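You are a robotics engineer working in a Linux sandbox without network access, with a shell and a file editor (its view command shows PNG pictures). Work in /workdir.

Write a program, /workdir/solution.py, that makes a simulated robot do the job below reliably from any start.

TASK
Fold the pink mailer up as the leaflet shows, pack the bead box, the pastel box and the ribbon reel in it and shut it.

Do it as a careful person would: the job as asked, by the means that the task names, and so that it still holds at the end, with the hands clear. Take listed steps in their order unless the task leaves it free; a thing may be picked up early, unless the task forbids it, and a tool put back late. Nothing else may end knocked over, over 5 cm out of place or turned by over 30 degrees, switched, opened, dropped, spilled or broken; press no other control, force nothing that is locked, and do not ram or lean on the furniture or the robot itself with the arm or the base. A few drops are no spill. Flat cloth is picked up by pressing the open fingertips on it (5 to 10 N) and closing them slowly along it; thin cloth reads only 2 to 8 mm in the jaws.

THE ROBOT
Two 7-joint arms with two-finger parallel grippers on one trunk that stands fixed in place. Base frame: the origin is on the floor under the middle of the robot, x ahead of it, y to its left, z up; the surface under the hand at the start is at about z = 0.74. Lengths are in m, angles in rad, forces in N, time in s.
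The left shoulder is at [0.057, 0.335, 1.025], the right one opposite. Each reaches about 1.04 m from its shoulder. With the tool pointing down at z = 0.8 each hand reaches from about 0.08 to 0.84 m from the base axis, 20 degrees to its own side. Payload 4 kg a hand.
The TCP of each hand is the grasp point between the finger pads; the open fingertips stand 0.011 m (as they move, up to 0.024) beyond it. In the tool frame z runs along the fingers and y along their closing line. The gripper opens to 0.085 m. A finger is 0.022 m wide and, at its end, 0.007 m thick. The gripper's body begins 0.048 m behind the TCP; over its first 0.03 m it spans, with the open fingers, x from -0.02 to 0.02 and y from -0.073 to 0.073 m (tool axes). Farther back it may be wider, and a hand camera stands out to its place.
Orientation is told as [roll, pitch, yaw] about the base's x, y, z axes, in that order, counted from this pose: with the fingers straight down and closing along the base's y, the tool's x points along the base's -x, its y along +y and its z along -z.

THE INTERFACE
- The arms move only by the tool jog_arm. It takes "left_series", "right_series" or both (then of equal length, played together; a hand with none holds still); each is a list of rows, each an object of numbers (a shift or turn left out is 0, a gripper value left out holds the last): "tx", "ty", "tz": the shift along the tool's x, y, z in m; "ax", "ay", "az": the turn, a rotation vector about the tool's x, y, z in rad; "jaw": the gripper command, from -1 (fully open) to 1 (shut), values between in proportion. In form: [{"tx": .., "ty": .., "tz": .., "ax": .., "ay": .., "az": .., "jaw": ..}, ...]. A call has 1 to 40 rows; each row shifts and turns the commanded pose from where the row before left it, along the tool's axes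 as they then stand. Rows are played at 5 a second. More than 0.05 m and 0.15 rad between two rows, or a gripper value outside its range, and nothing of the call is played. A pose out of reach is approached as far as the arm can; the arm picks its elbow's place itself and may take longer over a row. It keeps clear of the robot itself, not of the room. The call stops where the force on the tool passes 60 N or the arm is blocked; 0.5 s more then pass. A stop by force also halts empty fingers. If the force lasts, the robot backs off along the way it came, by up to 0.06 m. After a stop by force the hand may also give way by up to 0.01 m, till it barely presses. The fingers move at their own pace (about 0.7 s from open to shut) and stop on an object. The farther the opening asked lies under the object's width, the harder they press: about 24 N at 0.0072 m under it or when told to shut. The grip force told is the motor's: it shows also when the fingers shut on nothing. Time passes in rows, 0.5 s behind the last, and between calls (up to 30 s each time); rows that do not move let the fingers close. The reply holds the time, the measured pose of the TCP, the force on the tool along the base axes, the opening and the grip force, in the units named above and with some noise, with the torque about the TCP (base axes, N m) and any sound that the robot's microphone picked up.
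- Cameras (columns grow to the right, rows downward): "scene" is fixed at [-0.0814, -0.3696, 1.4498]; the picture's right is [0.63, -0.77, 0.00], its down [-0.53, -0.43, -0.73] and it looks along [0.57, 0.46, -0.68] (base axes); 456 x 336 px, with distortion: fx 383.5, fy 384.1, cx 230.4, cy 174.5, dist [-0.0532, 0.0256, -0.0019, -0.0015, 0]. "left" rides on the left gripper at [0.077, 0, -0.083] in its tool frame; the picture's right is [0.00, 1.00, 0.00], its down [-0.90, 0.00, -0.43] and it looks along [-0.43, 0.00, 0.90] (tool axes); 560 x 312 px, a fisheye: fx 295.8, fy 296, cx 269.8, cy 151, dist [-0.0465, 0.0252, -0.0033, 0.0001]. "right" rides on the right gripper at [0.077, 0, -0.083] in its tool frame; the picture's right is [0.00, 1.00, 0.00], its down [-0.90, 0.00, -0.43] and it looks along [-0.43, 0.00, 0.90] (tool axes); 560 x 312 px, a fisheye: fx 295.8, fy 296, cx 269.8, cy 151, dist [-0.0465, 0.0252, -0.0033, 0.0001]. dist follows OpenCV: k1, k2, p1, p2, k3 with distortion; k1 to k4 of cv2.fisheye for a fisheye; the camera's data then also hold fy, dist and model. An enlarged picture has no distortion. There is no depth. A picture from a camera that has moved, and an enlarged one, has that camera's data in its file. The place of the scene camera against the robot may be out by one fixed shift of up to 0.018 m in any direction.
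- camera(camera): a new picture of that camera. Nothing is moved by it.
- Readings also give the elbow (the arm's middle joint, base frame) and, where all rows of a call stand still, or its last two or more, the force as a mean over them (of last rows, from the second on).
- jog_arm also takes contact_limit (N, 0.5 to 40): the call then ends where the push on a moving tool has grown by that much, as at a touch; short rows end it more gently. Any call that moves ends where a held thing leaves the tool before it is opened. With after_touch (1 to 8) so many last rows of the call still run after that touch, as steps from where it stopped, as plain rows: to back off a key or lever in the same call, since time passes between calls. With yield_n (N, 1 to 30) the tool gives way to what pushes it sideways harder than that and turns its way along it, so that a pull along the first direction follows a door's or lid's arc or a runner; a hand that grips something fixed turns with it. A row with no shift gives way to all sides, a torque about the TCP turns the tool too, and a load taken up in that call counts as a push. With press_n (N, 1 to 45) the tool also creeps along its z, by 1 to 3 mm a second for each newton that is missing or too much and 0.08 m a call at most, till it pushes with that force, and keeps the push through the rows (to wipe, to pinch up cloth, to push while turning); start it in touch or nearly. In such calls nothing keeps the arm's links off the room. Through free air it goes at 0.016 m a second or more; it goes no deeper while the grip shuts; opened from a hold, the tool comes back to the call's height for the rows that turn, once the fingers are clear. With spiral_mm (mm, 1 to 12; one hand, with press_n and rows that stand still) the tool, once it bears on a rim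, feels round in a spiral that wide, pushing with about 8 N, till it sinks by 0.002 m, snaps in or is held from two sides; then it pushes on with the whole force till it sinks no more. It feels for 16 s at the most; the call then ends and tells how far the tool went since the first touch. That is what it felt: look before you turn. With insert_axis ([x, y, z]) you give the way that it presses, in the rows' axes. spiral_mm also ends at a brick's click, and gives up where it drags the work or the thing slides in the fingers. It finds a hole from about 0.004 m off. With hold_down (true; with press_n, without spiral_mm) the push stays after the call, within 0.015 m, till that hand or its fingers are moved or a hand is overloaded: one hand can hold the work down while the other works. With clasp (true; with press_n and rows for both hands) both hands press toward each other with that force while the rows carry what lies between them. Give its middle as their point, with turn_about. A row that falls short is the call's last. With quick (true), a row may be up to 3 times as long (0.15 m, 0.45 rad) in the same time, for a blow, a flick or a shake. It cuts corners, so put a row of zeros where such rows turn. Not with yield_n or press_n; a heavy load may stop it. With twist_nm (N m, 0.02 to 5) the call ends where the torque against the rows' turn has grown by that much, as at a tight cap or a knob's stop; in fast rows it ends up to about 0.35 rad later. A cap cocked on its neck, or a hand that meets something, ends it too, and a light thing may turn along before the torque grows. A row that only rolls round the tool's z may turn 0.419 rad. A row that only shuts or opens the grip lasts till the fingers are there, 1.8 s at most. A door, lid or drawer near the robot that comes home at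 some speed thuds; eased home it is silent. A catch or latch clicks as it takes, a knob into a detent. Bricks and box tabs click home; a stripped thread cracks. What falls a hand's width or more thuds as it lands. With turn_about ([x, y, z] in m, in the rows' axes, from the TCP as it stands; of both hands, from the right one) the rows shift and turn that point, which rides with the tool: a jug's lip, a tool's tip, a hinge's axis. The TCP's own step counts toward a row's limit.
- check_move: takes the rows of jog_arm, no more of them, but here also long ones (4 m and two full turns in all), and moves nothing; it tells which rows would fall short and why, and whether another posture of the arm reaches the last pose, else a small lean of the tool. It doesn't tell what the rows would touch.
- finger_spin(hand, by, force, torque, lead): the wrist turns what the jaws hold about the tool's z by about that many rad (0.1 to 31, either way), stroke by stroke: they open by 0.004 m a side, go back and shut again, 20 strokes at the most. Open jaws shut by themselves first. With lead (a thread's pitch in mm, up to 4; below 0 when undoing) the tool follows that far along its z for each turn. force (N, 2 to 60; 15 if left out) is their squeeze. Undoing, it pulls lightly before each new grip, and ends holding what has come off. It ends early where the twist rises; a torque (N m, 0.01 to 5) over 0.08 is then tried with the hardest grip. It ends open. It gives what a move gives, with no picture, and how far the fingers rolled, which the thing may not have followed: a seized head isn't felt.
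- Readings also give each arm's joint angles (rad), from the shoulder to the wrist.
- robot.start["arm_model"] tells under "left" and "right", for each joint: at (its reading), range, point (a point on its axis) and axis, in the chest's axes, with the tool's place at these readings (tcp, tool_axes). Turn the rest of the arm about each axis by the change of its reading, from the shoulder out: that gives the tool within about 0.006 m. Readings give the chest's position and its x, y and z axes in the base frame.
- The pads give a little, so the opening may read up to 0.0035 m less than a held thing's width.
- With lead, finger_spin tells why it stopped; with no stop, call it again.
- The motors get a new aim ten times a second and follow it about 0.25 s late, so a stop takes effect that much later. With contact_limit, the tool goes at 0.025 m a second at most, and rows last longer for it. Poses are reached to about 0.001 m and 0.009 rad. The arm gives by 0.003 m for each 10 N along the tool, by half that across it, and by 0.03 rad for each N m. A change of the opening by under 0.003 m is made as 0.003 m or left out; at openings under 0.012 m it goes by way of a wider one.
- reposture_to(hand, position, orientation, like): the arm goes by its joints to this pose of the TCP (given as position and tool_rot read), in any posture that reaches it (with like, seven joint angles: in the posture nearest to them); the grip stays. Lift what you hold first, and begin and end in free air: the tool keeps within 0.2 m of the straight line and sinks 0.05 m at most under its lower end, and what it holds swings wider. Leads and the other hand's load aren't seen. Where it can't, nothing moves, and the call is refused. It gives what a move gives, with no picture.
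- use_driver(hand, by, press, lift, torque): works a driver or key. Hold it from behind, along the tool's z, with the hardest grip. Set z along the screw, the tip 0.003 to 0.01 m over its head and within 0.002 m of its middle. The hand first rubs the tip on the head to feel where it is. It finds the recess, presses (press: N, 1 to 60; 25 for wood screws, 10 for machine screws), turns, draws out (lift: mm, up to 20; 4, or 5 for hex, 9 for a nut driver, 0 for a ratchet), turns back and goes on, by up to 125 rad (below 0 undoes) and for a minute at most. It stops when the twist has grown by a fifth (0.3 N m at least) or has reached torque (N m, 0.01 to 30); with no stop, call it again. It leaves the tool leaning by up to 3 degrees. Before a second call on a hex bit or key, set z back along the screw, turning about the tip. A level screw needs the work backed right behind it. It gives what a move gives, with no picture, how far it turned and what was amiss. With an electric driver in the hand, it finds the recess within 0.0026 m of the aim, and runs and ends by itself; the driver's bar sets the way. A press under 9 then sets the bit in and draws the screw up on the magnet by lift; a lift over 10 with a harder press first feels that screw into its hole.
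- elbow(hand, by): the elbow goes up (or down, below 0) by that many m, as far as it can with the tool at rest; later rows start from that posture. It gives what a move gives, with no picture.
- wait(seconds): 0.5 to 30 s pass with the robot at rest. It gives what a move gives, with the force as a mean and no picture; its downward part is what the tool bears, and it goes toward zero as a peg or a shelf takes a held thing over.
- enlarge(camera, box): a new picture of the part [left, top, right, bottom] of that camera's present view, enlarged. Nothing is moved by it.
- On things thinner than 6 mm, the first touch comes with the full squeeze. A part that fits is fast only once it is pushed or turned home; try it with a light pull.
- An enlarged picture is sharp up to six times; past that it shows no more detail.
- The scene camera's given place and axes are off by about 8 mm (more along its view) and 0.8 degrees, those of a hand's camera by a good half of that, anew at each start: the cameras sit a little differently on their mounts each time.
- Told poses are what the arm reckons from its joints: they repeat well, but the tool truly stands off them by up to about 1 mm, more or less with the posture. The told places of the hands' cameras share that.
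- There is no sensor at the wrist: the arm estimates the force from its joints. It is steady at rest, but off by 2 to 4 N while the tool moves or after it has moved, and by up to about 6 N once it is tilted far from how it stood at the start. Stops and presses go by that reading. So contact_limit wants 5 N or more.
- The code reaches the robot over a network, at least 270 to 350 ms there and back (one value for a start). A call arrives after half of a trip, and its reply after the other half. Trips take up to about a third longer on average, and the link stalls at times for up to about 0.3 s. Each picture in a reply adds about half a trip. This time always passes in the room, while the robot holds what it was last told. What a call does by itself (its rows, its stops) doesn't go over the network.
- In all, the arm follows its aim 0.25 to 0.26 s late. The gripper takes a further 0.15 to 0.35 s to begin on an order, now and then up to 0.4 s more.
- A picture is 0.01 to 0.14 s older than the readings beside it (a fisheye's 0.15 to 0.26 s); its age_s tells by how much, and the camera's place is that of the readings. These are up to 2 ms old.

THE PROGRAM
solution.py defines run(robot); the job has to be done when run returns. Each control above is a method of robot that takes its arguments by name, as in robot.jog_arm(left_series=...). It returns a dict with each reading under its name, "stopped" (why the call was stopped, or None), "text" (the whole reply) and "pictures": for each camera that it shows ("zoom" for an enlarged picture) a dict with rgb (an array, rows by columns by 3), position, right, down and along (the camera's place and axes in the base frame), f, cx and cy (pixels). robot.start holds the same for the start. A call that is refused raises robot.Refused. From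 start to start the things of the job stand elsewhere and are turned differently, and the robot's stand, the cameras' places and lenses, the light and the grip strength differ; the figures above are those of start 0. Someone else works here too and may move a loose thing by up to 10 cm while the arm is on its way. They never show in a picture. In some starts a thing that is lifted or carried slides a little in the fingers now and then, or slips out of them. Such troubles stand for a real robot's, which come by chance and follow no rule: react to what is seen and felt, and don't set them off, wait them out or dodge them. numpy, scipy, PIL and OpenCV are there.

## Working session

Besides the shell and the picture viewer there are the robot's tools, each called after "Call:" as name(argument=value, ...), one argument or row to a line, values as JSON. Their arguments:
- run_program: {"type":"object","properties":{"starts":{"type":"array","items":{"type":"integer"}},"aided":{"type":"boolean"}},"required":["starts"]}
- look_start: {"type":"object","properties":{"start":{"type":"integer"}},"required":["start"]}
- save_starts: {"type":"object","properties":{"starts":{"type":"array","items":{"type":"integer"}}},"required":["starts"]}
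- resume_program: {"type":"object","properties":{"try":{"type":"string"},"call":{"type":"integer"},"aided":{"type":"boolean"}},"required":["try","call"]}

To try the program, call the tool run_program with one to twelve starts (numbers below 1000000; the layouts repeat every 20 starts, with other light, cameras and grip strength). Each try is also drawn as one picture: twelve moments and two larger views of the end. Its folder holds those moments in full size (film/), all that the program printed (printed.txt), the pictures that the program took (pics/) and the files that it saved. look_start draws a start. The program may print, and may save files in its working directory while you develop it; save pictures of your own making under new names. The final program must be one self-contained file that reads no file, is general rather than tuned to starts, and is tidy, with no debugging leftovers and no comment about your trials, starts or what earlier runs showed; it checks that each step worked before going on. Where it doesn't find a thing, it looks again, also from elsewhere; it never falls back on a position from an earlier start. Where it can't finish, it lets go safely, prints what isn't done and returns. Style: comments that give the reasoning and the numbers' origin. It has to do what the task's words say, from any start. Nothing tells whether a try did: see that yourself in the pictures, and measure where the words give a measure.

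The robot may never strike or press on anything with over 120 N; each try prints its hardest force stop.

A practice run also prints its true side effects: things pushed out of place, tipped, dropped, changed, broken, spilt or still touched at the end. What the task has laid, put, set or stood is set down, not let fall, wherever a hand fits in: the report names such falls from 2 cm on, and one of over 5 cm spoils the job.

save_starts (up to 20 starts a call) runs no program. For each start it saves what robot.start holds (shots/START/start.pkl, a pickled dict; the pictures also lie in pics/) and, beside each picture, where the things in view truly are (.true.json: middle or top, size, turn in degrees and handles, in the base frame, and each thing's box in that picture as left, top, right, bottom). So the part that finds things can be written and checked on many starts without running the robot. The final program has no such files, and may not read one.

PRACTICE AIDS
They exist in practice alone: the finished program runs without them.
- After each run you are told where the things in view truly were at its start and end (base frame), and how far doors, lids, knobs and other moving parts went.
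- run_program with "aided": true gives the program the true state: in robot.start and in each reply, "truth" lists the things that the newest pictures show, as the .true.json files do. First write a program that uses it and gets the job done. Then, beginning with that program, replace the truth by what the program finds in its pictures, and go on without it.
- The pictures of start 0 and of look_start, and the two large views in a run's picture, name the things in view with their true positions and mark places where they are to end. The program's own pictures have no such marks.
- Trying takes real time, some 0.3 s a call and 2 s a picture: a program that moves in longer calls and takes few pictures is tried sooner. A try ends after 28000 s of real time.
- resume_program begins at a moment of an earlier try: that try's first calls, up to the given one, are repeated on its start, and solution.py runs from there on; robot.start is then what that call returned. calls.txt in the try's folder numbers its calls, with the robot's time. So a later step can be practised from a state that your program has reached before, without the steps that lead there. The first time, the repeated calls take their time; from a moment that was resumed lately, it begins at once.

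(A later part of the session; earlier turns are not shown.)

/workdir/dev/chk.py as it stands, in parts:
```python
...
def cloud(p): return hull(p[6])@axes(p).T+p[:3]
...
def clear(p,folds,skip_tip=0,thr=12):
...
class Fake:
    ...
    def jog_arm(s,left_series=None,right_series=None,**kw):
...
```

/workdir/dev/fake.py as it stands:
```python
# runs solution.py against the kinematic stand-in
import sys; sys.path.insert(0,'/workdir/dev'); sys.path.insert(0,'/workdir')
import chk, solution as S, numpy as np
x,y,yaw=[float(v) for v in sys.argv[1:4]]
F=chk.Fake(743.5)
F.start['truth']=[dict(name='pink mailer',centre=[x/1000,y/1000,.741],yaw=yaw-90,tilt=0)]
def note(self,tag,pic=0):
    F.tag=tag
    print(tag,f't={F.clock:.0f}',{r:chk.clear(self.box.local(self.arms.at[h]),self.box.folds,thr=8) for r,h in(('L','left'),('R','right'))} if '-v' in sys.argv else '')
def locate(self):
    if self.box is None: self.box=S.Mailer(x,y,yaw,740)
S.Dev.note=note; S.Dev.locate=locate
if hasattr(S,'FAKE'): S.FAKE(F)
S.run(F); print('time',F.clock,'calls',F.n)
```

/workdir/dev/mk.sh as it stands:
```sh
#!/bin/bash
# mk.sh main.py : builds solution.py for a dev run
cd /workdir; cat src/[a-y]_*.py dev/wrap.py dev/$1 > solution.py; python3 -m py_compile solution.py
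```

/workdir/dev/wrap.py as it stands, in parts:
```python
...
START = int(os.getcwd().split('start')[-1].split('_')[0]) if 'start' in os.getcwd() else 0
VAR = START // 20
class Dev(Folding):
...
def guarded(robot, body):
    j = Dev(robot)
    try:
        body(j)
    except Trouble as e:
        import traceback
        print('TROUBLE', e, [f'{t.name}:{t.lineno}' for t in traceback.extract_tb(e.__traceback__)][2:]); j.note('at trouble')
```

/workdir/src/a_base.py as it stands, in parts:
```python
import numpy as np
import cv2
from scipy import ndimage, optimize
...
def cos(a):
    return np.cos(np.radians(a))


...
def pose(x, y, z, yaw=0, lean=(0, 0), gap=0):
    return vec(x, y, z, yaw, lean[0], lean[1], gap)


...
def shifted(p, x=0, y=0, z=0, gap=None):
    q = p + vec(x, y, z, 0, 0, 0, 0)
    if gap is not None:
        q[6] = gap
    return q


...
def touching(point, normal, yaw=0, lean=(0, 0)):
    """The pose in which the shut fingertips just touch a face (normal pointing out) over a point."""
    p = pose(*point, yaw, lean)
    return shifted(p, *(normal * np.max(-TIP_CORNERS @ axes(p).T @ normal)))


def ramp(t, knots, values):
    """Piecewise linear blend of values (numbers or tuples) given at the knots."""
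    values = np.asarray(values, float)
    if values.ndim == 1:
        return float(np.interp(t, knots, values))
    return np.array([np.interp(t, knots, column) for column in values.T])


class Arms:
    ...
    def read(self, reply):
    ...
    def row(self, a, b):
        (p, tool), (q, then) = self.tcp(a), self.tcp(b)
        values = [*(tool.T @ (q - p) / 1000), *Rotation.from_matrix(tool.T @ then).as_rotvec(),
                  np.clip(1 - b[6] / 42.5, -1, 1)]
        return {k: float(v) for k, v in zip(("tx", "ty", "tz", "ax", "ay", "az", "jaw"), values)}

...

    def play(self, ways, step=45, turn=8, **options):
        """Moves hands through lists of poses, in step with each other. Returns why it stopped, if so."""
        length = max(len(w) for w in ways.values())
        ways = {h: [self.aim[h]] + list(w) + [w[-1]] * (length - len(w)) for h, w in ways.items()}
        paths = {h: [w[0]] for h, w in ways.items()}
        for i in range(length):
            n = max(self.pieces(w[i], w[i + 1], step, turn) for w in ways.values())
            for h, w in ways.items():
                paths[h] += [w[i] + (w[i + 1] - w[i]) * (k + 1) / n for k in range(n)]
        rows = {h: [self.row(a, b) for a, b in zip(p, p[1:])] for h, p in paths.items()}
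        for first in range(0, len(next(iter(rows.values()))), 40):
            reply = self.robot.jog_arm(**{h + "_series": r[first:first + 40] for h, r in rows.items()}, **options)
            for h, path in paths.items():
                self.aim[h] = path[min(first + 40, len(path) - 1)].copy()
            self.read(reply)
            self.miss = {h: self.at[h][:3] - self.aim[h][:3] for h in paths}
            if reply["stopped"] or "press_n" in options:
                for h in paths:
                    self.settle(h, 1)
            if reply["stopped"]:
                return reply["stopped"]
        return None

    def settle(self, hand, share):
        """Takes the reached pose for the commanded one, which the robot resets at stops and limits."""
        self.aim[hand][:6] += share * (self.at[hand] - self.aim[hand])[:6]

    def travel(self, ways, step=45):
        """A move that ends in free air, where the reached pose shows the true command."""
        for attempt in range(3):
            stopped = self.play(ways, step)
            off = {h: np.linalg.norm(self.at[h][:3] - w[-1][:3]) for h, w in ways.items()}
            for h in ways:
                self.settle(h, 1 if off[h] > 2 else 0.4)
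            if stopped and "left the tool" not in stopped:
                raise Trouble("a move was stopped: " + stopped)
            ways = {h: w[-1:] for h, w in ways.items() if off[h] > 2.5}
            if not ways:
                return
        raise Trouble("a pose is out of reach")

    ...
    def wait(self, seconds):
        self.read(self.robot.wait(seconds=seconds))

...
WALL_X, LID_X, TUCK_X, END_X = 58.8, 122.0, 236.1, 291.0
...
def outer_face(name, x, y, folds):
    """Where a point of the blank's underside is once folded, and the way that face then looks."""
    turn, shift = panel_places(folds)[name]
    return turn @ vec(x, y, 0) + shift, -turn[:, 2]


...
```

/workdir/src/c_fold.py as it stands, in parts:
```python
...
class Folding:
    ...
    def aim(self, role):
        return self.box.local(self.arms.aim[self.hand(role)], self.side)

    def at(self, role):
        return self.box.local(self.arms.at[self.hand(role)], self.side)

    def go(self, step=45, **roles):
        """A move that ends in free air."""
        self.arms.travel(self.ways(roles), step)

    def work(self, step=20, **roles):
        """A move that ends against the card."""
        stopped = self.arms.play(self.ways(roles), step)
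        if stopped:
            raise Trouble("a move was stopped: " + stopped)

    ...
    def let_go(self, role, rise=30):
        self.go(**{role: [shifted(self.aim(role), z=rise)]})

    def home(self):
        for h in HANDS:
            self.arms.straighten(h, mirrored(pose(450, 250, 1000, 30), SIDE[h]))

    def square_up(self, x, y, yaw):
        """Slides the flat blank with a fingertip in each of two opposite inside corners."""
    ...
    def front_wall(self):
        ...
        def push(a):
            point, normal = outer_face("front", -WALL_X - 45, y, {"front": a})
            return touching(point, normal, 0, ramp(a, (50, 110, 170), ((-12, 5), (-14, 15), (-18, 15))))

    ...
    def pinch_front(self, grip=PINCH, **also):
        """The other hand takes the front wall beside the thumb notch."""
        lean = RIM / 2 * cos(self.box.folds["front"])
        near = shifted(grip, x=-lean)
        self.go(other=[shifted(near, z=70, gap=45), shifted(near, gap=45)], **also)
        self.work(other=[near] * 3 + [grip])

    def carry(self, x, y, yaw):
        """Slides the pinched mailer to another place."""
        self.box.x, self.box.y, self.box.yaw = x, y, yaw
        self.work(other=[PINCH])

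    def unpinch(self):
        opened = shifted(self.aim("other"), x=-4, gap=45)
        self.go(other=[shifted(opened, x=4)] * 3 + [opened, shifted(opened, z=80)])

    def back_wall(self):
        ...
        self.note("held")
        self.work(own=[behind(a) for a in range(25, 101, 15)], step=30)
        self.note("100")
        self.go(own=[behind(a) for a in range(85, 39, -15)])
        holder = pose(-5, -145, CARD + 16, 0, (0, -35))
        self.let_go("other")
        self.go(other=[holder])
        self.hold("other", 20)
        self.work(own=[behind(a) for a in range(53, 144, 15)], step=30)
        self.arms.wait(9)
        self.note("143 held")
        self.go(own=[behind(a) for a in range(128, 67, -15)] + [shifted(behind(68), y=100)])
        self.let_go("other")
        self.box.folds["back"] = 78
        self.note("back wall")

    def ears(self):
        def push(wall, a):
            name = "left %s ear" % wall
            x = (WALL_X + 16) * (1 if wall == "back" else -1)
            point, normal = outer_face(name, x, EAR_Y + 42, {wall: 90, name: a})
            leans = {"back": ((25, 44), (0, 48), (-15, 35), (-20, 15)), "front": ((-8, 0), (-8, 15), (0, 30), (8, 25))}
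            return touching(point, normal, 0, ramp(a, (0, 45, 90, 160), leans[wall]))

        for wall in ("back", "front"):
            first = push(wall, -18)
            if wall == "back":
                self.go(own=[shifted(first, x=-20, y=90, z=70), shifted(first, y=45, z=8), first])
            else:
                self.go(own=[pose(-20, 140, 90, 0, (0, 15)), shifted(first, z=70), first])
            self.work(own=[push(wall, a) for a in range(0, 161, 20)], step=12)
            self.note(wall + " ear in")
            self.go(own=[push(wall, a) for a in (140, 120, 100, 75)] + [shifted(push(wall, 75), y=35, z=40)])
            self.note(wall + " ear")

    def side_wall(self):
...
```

Call:
resume_program(
  try="024_start11",
  call=64,
  aided=true,
)

```text
start 11: the program ran to its end; ended at 187 s after 14 calls; force stops 0; side effects: order box front is still touched; order box right side is still touched; order box right inner is still touched; picture: runs/025_start11/film.png
truly, at the start (base frame, m): pink mailer middle [0.406, 0.041, 0.741], turned -82.0 degrees; bead box middle [0.427, -0.313, 0.749], turned 42.0 degrees; pink mailer inside top [0.41, 0.041, 0.743], turned -82.0 degrees; pastel box middle [0.556, 0.334, 0.748], turned -3.0 degrees; ribbon reel middle [0.589, -0.267, 0.749], turned 51.0 degrees; pink mailer left back ear middle [0.479, 0.168, 0.741], turned to 0.0 degrees (shut 90.0, open 0.0); pink mailer left lid wing middle [0.57, 0.169, 0.741], turned to 0.0 degrees (shut 90.0, open 0.0); pink mailer left outer wall middle [0.389, 0.165, 0.741], turned to -0.0 degrees (shut 90.0, open 0.0); pink mailer left wall top middle [0.385, 0.199, 0.741], turned to 0.0 degrees (shut 90.0, open 0.0); pink mailer left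 inner wall middle [0.38, 0.233, 0.741], turned to 0.0 degrees (shut 90.0, open 0.0); pink mailer back wall middle [0.495, 0.053, 0.741], turned to -0.0 degrees (shut 90.0, open 0.0); pink mailer lid middle [0.584, 0.064, 0.741], turned to -0.0 degrees (shut 90.0, open 0.0); pink mailer tuck flap middle [0.668, 0.076, 0.741], turned to -0.0 degrees (shut 90.0, open 0.0); pink mailer right inner wall middle [0.431, -0.152, 0.741], turned to 0.0 degrees (shut 90.0, open 0.0); pink mailer left front ear middle [0.302, 0.144, 0.741], turned to -0.0 degrees (shut 90.0, open 0.0); pink mailer right wall top middle [0.427, -0.118, 0.741], turned to 0.0 degrees (shut 90.0, open 0.0)
truly, at the end (base frame, m): pink mailer middle [0.451, 0.0, 0.742], turned -90.0 degrees; bead box middle [0.427, -0.313, 0.749], turned 42.0 degrees; pink mailer inside top [0.455, 0.0, 0.743], turned -90.0 degrees; pastel box middle [0.556, 0.334, 0.748], turned -3.0 degrees; ribbon reel middle [0.589, -0.267, 0.749], turned 51.0 degrees; pink mailer right inner wall middle [0.451, -0.067, 0.792], turned to 103.1 degrees (shut 90.0, open 0.0); pink mailer right wall top middle [0.451, -0.093, 0.808], turned to 25.8 degrees (shut 90.0, open 0.0); pink mailer right outer wall middle [0.451, -0.094, 0.773], turned to 89.0 degrees (shut 90.0, open 0.0); pink mailer right front ear middle [0.416, -0.09, 0.773], turned to 89.4 degrees (shut 90.0, open 0.0); pink mailer front wall middle [0.39, 0.0, 0.773], turned to 86.9 degrees (shut 90.0, open 0.0); pink mailer right back ear middle [0.495, -0.09, 0.779], turned to 89.2 degrees (shut 90.0, open 0.0); pink mailer left front ear middle [0.417, 0.094, 0.773], turned to 81.2 degrees (shut 90.0, open 0.0); pink mailer back wall middle [0.52, 0.0, 0.771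], turned to 71.0 degrees (shut 90.0, open 0.0); pink mailer right lid wing middle [0.548, -0.106, 0.856], turned to 0.9 degrees (shut 90.0, open 0.0); pink mailer left outer wall middle [0.452, 0.125, 0.742], turned to 0.6 degrees (shut 90.0, open 0.0); pink mailer left back ear middle [0.496, 0.096, 0.778], turned to 76.2 degrees (shut 90.0, open 0.0)
truly, parts that move: pink mailer left back ear turns from 90 (shut) to 0 (open) degrees: 0 at the start, -1.4 to 149.8 on the way, 76.2 at the end; pink mailer left lid wing turns from 90 (shut) to 0 (open) degrees: 0 at the start, 0 to 0.1 on the way, 0.1 at the end; pink mailer left outer wall turns from 90 (shut) to 0 (open) degrees: -0 at the start, -0 to 13.8 on the way, 0.6 at the end; pink mailer left wall top turns from 90 (shut) to 0 (open) degrees: 0 at the start, 0 to 0.9 on the way, 0.9 at the end; pink mailer left inner wall turns from 90 (shut) to 0 (open) degrees: 0 at the start, 0 to 0.2 on the way, 0.2 at the end; pink mailer back wall turns from 90 (shut) to 0 (open) degrees: -0 at the start, -0 to 92.8 on the way, 71 at the end; pink mailer lid turns from 90 (shut) to 0 (open) degrees: -0 at the start, -0.1 to 11 on the way, 0.4 at the end; pink mailer tuck flap turns from 90 (shut) to 0 (open) degrees: -0 at the start, -0 to 1.2 on the way, 1.2 at the end
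#0 start t=161.8 fL 1,1,4 fR -0,-0,1 | M 451,0,1 y0 t0 | BW71 FW90 LBE76 LFE82 RBE77 RFE82
#2 rolled t=165.1 fL 0,1,2 fR -0,0,2 | M 451,4,25 y0 t15 | BW70 FW87 LBE76 LFE81 LOW14 RBE77 RFE82
#4 under t=167.7 fL -0,1,4 fR -2,-0,0 | M 451,1,1 y0 t0 | BW70 FW87 LBE76 LFE81 RBE77 RFE82 RIW7 ROW18 RWT8
#6 up t=None fL 1,1,4 fR -0,-1,1 | M 451,1,0 y0 t0 | BW70 FW87 LBE76 LFE81 RBE87 RFE89 RIW5 ROW84 RWT6
#8 40 t=None fL 1,2,1 fR -1,-1,3 | M 451,2,1 y0 t0 | BW70 FW87 LBE76 LFE81 RBE93 RFE90 RIW13 ROW90 RWT24
#10 95 t=None fL 2,1,1 fR -2,0,6 | M 451,0,0 y0 t0 | BW70 FW87 LBE76 LFE81 RBE98 RFE90 RIW46 ROW90 RWT51
#11 105 t=180.8 fL 1,2,4 fR -1,-1,5 | M 451,0,0 y0 t0 | BW70 FW87 LBE76 LFE81 RBE96 RFE90 RIW61 ROW90 RWT46
#12 115 t=182.5 fL 1,-0,1 fR 0,1,4 | M 451,0,0 y0 t0 | BW70 FW87 LBE76 LFE81 RBE94 RFE90 RIW76 ROW90 RWT40
#13 125 t=184.2 fL 1,1,-1 fR -0,3,6 | M 451,0,1 y0 t0 | BW70 FW87 LBE76 LFE81 RBE93 RFE90 RIW90 ROW90 RWT34
   STOP stopped in row 1 (right hand): the held thing left the tool; the commanded pose is now the measured one
TROUBLE a move was stopped: stopped in row 1 (right hand): the held thing left the tool; the commanded pose is now the measured one ['side_wall:531', 'work:355']
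#14 at trouble t=187.2 fL 1,1,0 fR 0,2,2 | M 451,0,1 y0 t0 | BW71 FW87 LBE76 LFE81 RBE89 RFE89 RIW104 ROW89 RWT26
```

```bash
cd /workdir
python3 - <<'E'
s=open('src/a_base.py').read()
a=s.index("        rows = {h: [self.row(a, b)"); b=s.index("    def settle(")
s=s[:a]+'''        paths = {h: p[1:] for h, p in paths.items()}
        while any(paths.values()):
            rows = {h + "_series": [self.row(a, b) for a, b in zip([self.aim[h]] + p, p[:40])] for h, p in paths.items()}
            reply = self.robot.jog_arm(**rows, **options)
            stopped, done = reply["stopped"], 40
            # Card that slides along a closing finger passes for a lost grip: the move just goes on.
            if stopped and "left the tool" in stopped:
                stopped, done = None, int(re.search(r"row (\\d+)", stopped).group(1))
            for h, path in paths.items():
                self.aim[h] = path[:done][-1].copy()
            self.read(reply)
            for h in paths:
                if reply["stopped"] or "press_n" in options:
                    self.settle(h, 1)
                paths[h] = paths[h][done:]
            if stopped:
                return stopped
        return None

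'''+s[b:]
s=s.replace("import numpy as np\n","import re\n\nimport numpy as np\n",1)
s=s.replace('''if stopped and "left the tool" not in stopped:
                raise''','''if stopped:
                raise''').replace("def play(self, ways, step=45, turn=8, **options)","def play(self, ways, step=40, turn=7.5, **options)").replace("def travel(self, ways, step=45)","def travel(self, ways, step=40)")
open('src/a_base.py','w').write(s)
s=open('src/c_fold.py').read()
s=s.replace("def go(self, step=45,","def go(self, step=40,")
a=s.index("        self.work(own=[behind(a) for a in range(53, 144, 15)], step=30)"); b=s.index('        self.note("back wall")')
s=s[:a]+'''        def on(r, y, a, lean):
            return touching(*outer_face("back", WALL_X + r, y, {"back": a}), 25, lean)

        def down(a):
            return on(40 / cos(180 - a), 0, a, (12, 8))

        self.work(own=[behind(a) for a in range(55, 131, 15)] + [on(170, 35, 130, (14, 20)), down(132)], step=30)
        self.work(own=[down(149)], step=4)
        self.note("149")
        for _ in range(3):
            short = self.at("own")[2] - down(self.BACK)[2]
            self.work(own=[shifted(self.aim("own"), z=-np.clip(short, -3, 4))], step=3)
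            self.arms.wait(1.5)
            self.note(f"short {short:.1f}")
        self.note("held", True)
        self.go(own=[down(132), on(50, 0, 110, (25, 15)), on(55, 0, 90, (42, 20)), pose(120, 60, 70, 25, (30, 30)),
                     pose(120, 220, 130, 25, (15, 30))])
        self.let_go("other")
        self.box.folds["back"] = 88
'''+s[b:]
s=s.replace('''        first = push(wall, -18)''','''        first = push(wall, -18 if wall == "front" else -34)''').replace("for a in range(0, 161, 20)], step=12)","for a in range(-15, 166, 20)], step=12)")
open('src/c_fold.py','w').write(s)
E
cat > dev/m1.py <<'E'
WIND = dict(left=0, right=0)
XC = {11: 417, 3: 350}.get(START % 20, 417)
Dev.BACK = [149, 146][VAR]
def body(j):
    j.locate(); j.note('start')
    j.home(); j.square_up(XC, 0, 0); j.note('squared'); j.locate()
    j.front_wall(); j.locate()
    j.back_wall(); j.locate()
    j.go(other=[pose(-20, -120, 130, -45, (0, -20))]); j.pinch_front(own=[pose(60, 260, 150, 0, (10, 35))]); j.carry(450, 0, 0); j.note('carried')
    j.ears(); j.unpinch(); j.note('left ears'); j.locate()
    j.side = -1
    j.go(own=[pose(0, 200, 160, 45, (0, 25))], other=[pose(-60, -200, 140, -45, (0, -15))]); j.pinch_front(); j.ears()
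    j.side_wall()
def run(robot): guarded(robot, body)
E
dev/mk.sh m1.py; python3 dev/fake.py 406 41 8 | grep -E "call|repos"
cat > dev/d5.py <<'E'
from chk import *
def on(r, y, a, lean):
    return touching(*outer_face("back", WALL_X + r, y, {"back": a}), 25, lean)
def down(a): return on(40 / cos(180 - a), 0, a, (12, 8))
def behind(a):
    point, normal = outer_face("tuck", 252, 57, {"back": a})
    lean = ramp(a, (15, 50, 90, 150), ((0, 70), (10, 68), (18, 58), (5, 35)))
    return touching(point, normal, 25, lean)
for p,a in ((behind(130),130),(on(170, 35, 130, (14, 20)),130),(down(132),132),(down(149),149),(on(50, 0, 110, (25, 15)),110),(on(55, 0, 90, (42, 20)),90),(pose(120, 60, 70, 25, (30, 30)),86),(pose(120, 140, 100, 25, (22, 30)),86)):
    print(a,p,clear(p,dict(front=82,back=a),10,15),cloud(p)[:,0].max())
E
cd dev; python3 d5.py
```

```text
  call 58 left ears: j7 2.92
  call 77 155: hands 29
  call 79 175: hands 28
  call 80 shut: hands 27
time 191.6999999999988 calls 80
130 [-56.5  57.  157.   25.    9.3  42.7   0. ] {'tuck': (3, 11), 'z': 168} 42.7785990952652
130 [-43.1  35.  137.9  25.   14.   20.    0. ] {'lid': (10, 11), 'tuck': (6, 11), 'z': 161} 88.66286270967913
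132 [25.7  0.  52.1 25.  12.   8.   0. ] {'back': (14, 11), 'lid': (7, 11), 'z': 80} 146.78817283799447
149 [21.9  0.  30.6 25.  12.   8.   0. ] {'back': (9, 11), 'lid': (9, 11), 'z': 58} 142.9460191857185
110 [51.9  0.  52.2 25.  25.  15.   0. ] {'back': (7, 11), 'lid': (6, 11), 'z': 74} 248.10483305335765
90 [70.1  0.  56.5 25.  42.  20.   0. ] {'back': (9, 11), 'lid': (5, 11), 'tuck': (12, 108), 'z': 70} 347.8329075668803
86 [120.  60.  70.  25.  30.  30.   0.] {'z': 84} 336.9752460723105
86 [120. 140. 100.  25.  22.  30.   0.] {'z': 116} 294.8742304694504
```

```bash
cd /workdir; ls; ls dev src runs; wc -l src/* dev/*.py
```

```text
__pycache__
dev
log.txt
pics
runs
shots
solution.py
src
start0
dev:
a.png
b.png
cam.py
chk.py
d1.py
d2.py
d3.py
d4.py
d5.py
e1.py
e10.py
e2.py
e3.py
e4.py
e5.py
e6.py
e7.py
e8.py
e9.py
fake.py
geo.py
kin.py
leaf.png
lib0.py
m1.png
m1.py
m2.py
mk.sh
scenes0.png
scenes1.png
wrap.py

runs:
002_start19
003_start11
004_start11
005_start11
006_start11
007_start11
008_start11
009_start11
009_start4
010_start11
010_start31
010_start51
010_start71
011_start11
011_start31
012_start11
012_start31
013_start11
013_start21
013_start51
013_start71
014_start11
014_start31
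015_start11
015_start31
015_start51
015_start71
016_start11
016_start31
017_start11
018_start11
018_start31
018_start51
018_start71
019_start11
019_start31
020_start11
020_start3
021_start11
021_start3
022_start11
022_start3
023_start11
023_start23
024_start11
025_start11

src:
a_base.py
c_fold.py
  322 src/a_base.py
  235 src/c_fold.py
   24 dev/cam.py
  102 dev/chk.py
    5 dev/d1.py
   10 dev/d2.py
   13 dev/d3.py
   25 dev/d4.py
   10 dev/d5.py
   18 dev/e1.py
   23 dev/e10.py
   27 dev/e2.py
   22 dev/e3.py
   42 dev/e4.py
   39 dev/e5.py
   51 dev/e6.py
   38 dev/e7.py
   39 dev/e8.py
   30 dev/e9.py
   14 dev/fake.py
   16 dev/geo.py
   37 dev/kin.py
   78 dev/lib0.py
   14 dev/m1.py
    9 dev/m2.py
   54 dev/wrap.py
 1297 total
```

```bash
cd /workdir; cat src/a_base.py
```

```text
import re

import numpy as np
import cv2
from scipy import ndimage, optimize
from scipy.spatial.transform import Rotation

# All lengths in this file are mm and all angles degrees; metres and radians appear only in Arms.
HANDS = ("left", "right")
SIDE = {"left": 1, "right": -1}
OTHER = {"left": "right", "right": "left"}
FINGERS_DOWN = np.diag([-1.0, 1.0, -1.0])


class Trouble(Exception):
    """A step has failed and could not be put right."""


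def vec(*parts):
    return np.array(parts, float)


def sin(a):
    return np.sin(np.radians(a))


def cos(a):
    return np.cos(np.radians(a))


def wrap(a):
    return (a + 180) % 360 - 180


def turned(axis, angle):
    return Rotation.from_rotvec(np.asarray(axis, float) * angle, degrees=True).as_matrix()


def yawed(angle):
    return turned((0, 0, 1), angle)


# ---------------------------------------------------------------------------------------------
# Hand poses
#
# A pose is [x, y, z, yaw, lean_x, lean_y, gap]: the point midway between the fingertips' ends,
# the turn about the fingers, how far the wrist is tipped toward +x and +y, and the opening.
# Yaw is not wrapped, so that going from pose to pose winds the wrist the way it can go.
# At yaw 0 the jaws close along y and the camera is on the robot's side.
# ---------------------------------------------------------------------------------------------

def pose(x, y, z, yaw=0, lean=(0, 0), gap=0):
    return vec(x, y, z, yaw, lean[0], lean[1], gap)


def axes(p):
    return turned((-p[5], p[4], 0), 1) @ yawed(p[3]) @ FINGERS_DOWN


def attitude(tool_axes, near_yaw):
    """Yaw and lean of given tool axes."""
    up = -tool_axes[:, 2]
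    lean = up[:2] / max(np.hypot(*up[:2]), 1e-9) * np.degrees(np.arctan2(np.hypot(*up[:2]), up[2]))
    flat = turned((-lean[1], lean[0], 0), -1) @ tool_axes @ FINGERS_DOWN
    return vec(near_yaw + wrap(np.degrees(np.arctan2(flat[1, 0], flat[0, 0])) - near_yaw), *lean)


def tip_length(gap):
    """The fingers swing on 57 mm links: their ends lie 23.6 mm beyond the TCP when shut, 11 open."""
    return np.sqrt(57.15 ** 2 - (max(gap, 0) / 2 - 6.3) ** 2) - 33.2


def shifted(p, x=0, y=0, z=0, gap=None):
    q = p + vec(x, y, z, 0, 0, 0, 0)
    if gap is not None:
        q[6] = gap
    return q


def withdrawn(p, by, gap=None):
    """The pose drawn back along the fingers."""
    return shifted(p, *(-by * axes(p)[:, 2]), gap=gap)


def swung(p, about, axis, angle):
    """The pose turned about a line."""
    turn = turned(axis, angle)
    return vec(*(about + turn @ (p[:3] - about)), *attitude(turn @ axes(p), p[3]), p[6])


def mirrored(p, side):
    """Steps are written for the left side (side 1) and mirrored for the right (-1)."""
    return p * vec(1, side, 1, side, 1, side, 1)


def with_point(local, at, yaw=0, lean=(0, 0), gap=0):
    """The pose that puts a point of the fingers (tool axes, from between their ends) at a place."""
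    p = pose(*at, yaw, lean, gap)
    return shifted(p, *(-axes(p) @ np.asarray(local, float)))


# The shut fingers' end is 22 x 14 mm; 5.5 mm behind it their backs make it 25 mm thick.
TIP_CORNERS = np.array([(x, s * y, z) for x in (-11, 11) for s in (-1, 1) for y, z in ((7, 0), (12.5, -5.5))])


def touching(point, normal, yaw=0, lean=(0, 0)):
    """The pose in which the shut fingertips just touch a face (normal pointing out) over a point."""
    p = pose(*point, yaw, lean)
    return shifted(p, *(normal * np.max(-TIP_CORNERS @ axes(p).T @ normal)))


def ramp(t, knots, values):
    """Piecewise linear blend of values (numbers or tuples) given at the knots."""
    values = np.asarray(values, float)
    if values.ndim == 1:
        return float(np.interp(t, knots, values))
    return np.array([np.interp(t, knots, column) for column in values.T])


class Arms:
    """Plays poses (base frame) on the robot and keeps its latest readings."""

    def __init__(self, robot):
        self.robot = robot
        self.at = {h: pose(0, 0, 0) for h in HANDS}
        self.force = {}
        self.read(robot.start)
        self.aim = {h: self.at[h].copy() for h in HANDS}

    def read(self, reply):
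        self.reply = reply
        for h in HANDS:
            if h + "_position" in reply:
                tool = Rotation.from_euler("xyz", reply[h + "_tool_rot"]).as_matrix() @ FINGERS_DOWN
                gap = 1000 * reply[h + "_finger_gap"]
                tips = 1000 * np.array(reply[h + "_position"]) + tool[:, 2] * tip_length(gap)
                near = self.aim[h][3] if hasattr(self, "aim") else 0
                self.at[h] = vec(*tips, *attitude(tool, near), gap)
                self.force[h] = np.array(reply[h + "_force"])
        return reply

    @staticmethod
    def tcp(p):
        tool = axes(p)
        return p[:3] - tool[:, 2] * tip_length(p[6]), tool

    def row(self, a, b):
        (p, tool), (q, then) = self.tcp(a), self.tcp(b)
        values = [*(tool.T @ (q - p) / 1000), *Rotation.from_matrix(tool.T @ then).as_rotvec(),
                  np.clip(1 - b[6] / 42.5, -1, 1)]
        return {k: float(v) for k, v in zip(("tx", "ty", "tz", "ax", "ay", "az", "jaw"), values)}

    def pieces(self, a, b, step, turn):
        """Rows needed from a to b. A pure roll may go faster (0.419 rad a row)."""
        d = b - a
        if np.abs(d[[0, 1, 2, 4, 5, 6]]).max() < 1e-6:
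            return max(1, int(np.ceil(abs(d[3]) / (2.7 * turn))))
        for n in range(1, 400):
            rows = [self.row(a + d * t, a + d * (t + 1 / n)) for t in (0, 0.5 - 0.5 / n, 1 - 1 / n)]
            if abs(d[3]) / n < 20 and all(np.linalg.norm([r["tx"], r["ty"], r["tz"]]) * 1000 <= step and
                   np.degrees(np.linalg.norm([r["ax"], r["ay"], r["az"]])) <= turn for r in rows):
                return n
        return n

    def play(self, ways, step=40, turn=7.5, **options):
        """Moves hands through lists of poses, in step with each other. Returns why it stopped, if so."""
        length = max(len(w) for w in ways.values())
        ways = {h: [self.aim[h]] + list(w) + [w[-1]] * (length - len(w)) for h, w in ways.items()}
        paths = {h: [w[0]] for h, w in ways.items()}
        for i in range(length):
            n = max(self.pieces(w[i], w[i + 1], step, turn) for w in ways.values())
            for h, w in ways.items():
                paths[h] += [w[i] + (w[i + 1] - w[i]) * (k + 1) / n for k in range(n)]
        paths = {h: p[1:] for h, p in paths.items()}
        while any(paths.values()):
            rows = {h + "_series": [self.row(a, b) for a, b in zip([self.aim[h]] + p, p[:40])] for h, p in paths.items()}
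            reply = self.robot.jog_arm(**rows, **options)
            stopped, done = reply["stopped"], 40
            # Card that slides along a closing finger passes for a lost grip: the move just goes on.
            if stopped and "left the tool" in stopped:
                stopped, done = None, int(re.search(r"row (\d+)", stopped).group(1))
            for h, path in paths.items():
                self.aim[h] = path[:done][-1].copy()
            self.read(reply)
            for h in paths:
                if reply["stopped"] or "press_n" in options:
                    self.settle(h, 1)
                paths[h] = paths[h][done:]
            if stopped:
                return stopped
        return None

    def settle(self, hand, share):
        """Takes the reached pose for the commanded one, which the robot resets at stops and limits."""
        self.aim[hand][:6] += share * (self.at[hand] - self.aim[hand])[:6]

    def travel(self, ways, step=40):
        """A move that ends in free air, where the reached pose shows the true command."""
        for attempt in range(3):
            stopped = self.play(ways, step)
            off = {h: np.linalg.norm(self.at[h][:3] - w[-1][:3]) for h, w in ways.items()}
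            for h in ways:
                self.settle(h, 1 if off[h] > 2 else 0.4)
            if stopped:
                raise Trouble("a move was stopped: " + stopped)
            ways = {h: w[-1:] for h, w in ways.items() if off[h] > 2.5}
            if not ways:
                return
        raise Trouble("a pose is out of reach")

    def straighten(self, hand, p):
        """Goes to a pose in the usual elbow-up posture, with the wrist wound as the yaw says."""
        position, tool = self.tcp(shifted(p, gap=self.at[hand][6]))
        like = [-0.5, 0.5, -0.85, 1.5, 0.35, 1.25, float(2.7 - np.radians(SIDE[hand] * p[3]))]
        reply = self.robot.reposture_to(
            hand=hand, position=[float(c) / 1000 for c in position], like=like,
            orientation=[float(c) for c in Rotation.from_matrix(tool @ FINGERS_DOWN).as_euler("xyz")])
        self.aim[hand][:6] = p[:6]
        self.read(reply)
        self.settle(hand, 0.4)

    def feel(self, hand, target, limit=6):
        """Moves toward a pose until something is touched; tells whether that happened."""
        return bool(self.play({hand: [target]}, step=4, contact_limit=limit))

    def press(self, hand, newtons, drift=(0, 0)):
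        """Presses straight down and keeps doing so while the other hand works."""
        p = self.aim[hand]
        down = [float(c) for c in axes(p).T @ vec(0, 0, -1)]
        self.play({hand: [shifted(p, drift[0] * k / 3, drift[1] * k / 3) for k in (1, 2, 3)]},
                  press_n=newtons, hold_down=True, insert_axis=down)

    def wait(self, seconds):
        self.read(self.robot.wait(seconds=seconds))

    def picture(self, camera):
        return self.read(self.robot.camera(camera=camera))["pictures"][camera]


# ---------------------------------------------------------------------------------------------
# The mailer
#
# Its frame lies on the table under the middle of the floor panel, x toward the lid, y to the
# left. The outline was measured on overhead pictures of the flat blank. The card is 3 mm thick
# and hinges in its middle plane.
# ---------------------------------------------------------------------------------------------

CARD = 3.0
WALL_X, LID_X, TUCK_X, END_X = 58.8, 122.0, 236.1, 291.0
EAR_Y, WING_Y, OUTER_Y, TOP_Y, INNER_Y, FLAP_Y = 90.0, 82.0, 93.3, 156.3, 163.1, 222.5
RIM = 66.0


def panel_table():
    """name: (parent, a point of the hinge, its axis, outline in the flat blank)"""
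    def both(half):
        return half + [(x, -y) for x, y in half[::-1]]

    def across(half, side):
        return [(x, y * side) for x, y in half + [(-x, y) for x, y in half[::-1]]]

    notch = [(-LID_X + 10 * cos(a), 10 * sin(a)) for a in (90, 60, 30, 0)]
    corner = [(END_X - 22 + 22 * cos(a), 55 + 22 * sin(a)) for a in (90, 67.5, 45, 22.5, 0)]
    ear = [(120.5, 90), (118.5, 119), (104, 144), (66, 144), (62, 140), (61.5, 90)]
    wing = [(124, 82), (131, 103), (148, 121), (172, 135), (209, 135), (228, 82)]
    inner = [(56, INNER_Y), (53, FLAP_Y), (42, FLAP_Y), (41, 226), (21, 226), (20, FLAP_Y)]
    table = {
        "floor": (None, (0, 0), (0, 1, 0), both([(-WALL_X, OUTER_Y), (WALL_X, OUTER_Y)])),
        "front": ("floor", (-WALL_X, 0), (0, 1, 0), both([(-WALL_X, EAR_Y), (-LID_X, EAR_Y)] + notch)),
        "back": ("floor", (WALL_X, 0), (0, -1, 0), both([(WALL_X, EAR_Y), (LID_X, EAR_Y)])),
        "lid": ("back", (LID_X, 0), (0, -1, 0), both([(LID_X, WING_Y), (TUCK_X, WING_Y)])),
        "tuck": ("lid", (TUCK_X, 0), (0, -1, 0), both([(TUCK_X, 77)] + corner)),
    }
    for name, s in SIDE.items():
        axis = (s, 0, 0)
        table[name + " front ear"] = ("front", (0, s * EAR_Y), axis, [(-x, s * y) for x, y in ear])
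        table[name + " back ear"] = ("back", (0, s * EAR_Y), axis, [(x, s * y) for x, y in ear])
        table[name + " wing"] = ("lid", (0, s * WING_Y), axis, [(x, s * y) for x, y in wing])
        table[name + " outer"] = ("floor", (0, s * OUTER_Y), axis, across([(60, OUTER_Y), (60, TOP_Y)], s))
        table[name + " top"] = (name + " outer", (0, s * TOP_Y), axis, across([(58, TOP_Y), (58, INNER_Y)], s))
        table[name + " inner"] = (name + " top", (0, s * INNER_Y), axis, across(inner, s))
    return table


PANELS = panel_table()


def panel_places(folds):
    """Turn and shift of each panel, from the flat blank to the mailer folded by these angles."""
    places = {}
    for name, (parent, point, axis, _) in PANELS.items():
        turn, shift = places[parent] if parent else (np.eye(3), np.zeros(3))
        hinge, fold = vec(*point, CARD / 2), turned(axis, folds.get(name, 0))
        places[name] = (turn @ fold, turn @ (hinge - fold @ hinge) + shift)
    return places


def outer_face(name, x, y, folds):
    """Where a point of the blank's underside is once folded, and the way that face then looks."""
    turn, shift = panel_places(folds)[name]
    return turn @ vec(x, y, 0) + shift, -turn[:, 2]


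class Mailer:
    """Where the mailer is taken to stand and how far it is folded."""

    def __init__(self, x, y, yaw, table):
        self.x, self.y, self.yaw, self.table = x, y, yaw, table
        self.folds = {}

    def point(self, points):
        return np.asarray(points, float) @ yawed(self.yaw).T + (self.x, self.y, self.table)

    def base(self, p, side=1):
        """A pose in the mailer's frame as one in the base frame."""
        p = mirrored(p, side)
        return vec(*self.point(p[:3]), p[3] + self.yaw, *(yawed(self.yaw)[:2, :2] @ p[4:6]), p[6])

    def local(self, p, side=1):
        back = yawed(-self.yaw)
        return mirrored(vec(*(back @ (p[:3] - (self.x, self.y, self.table))), p[3] - self.yaw,
                            *(back[:2, :2] @ p[4:6]), p[6]), side)
```

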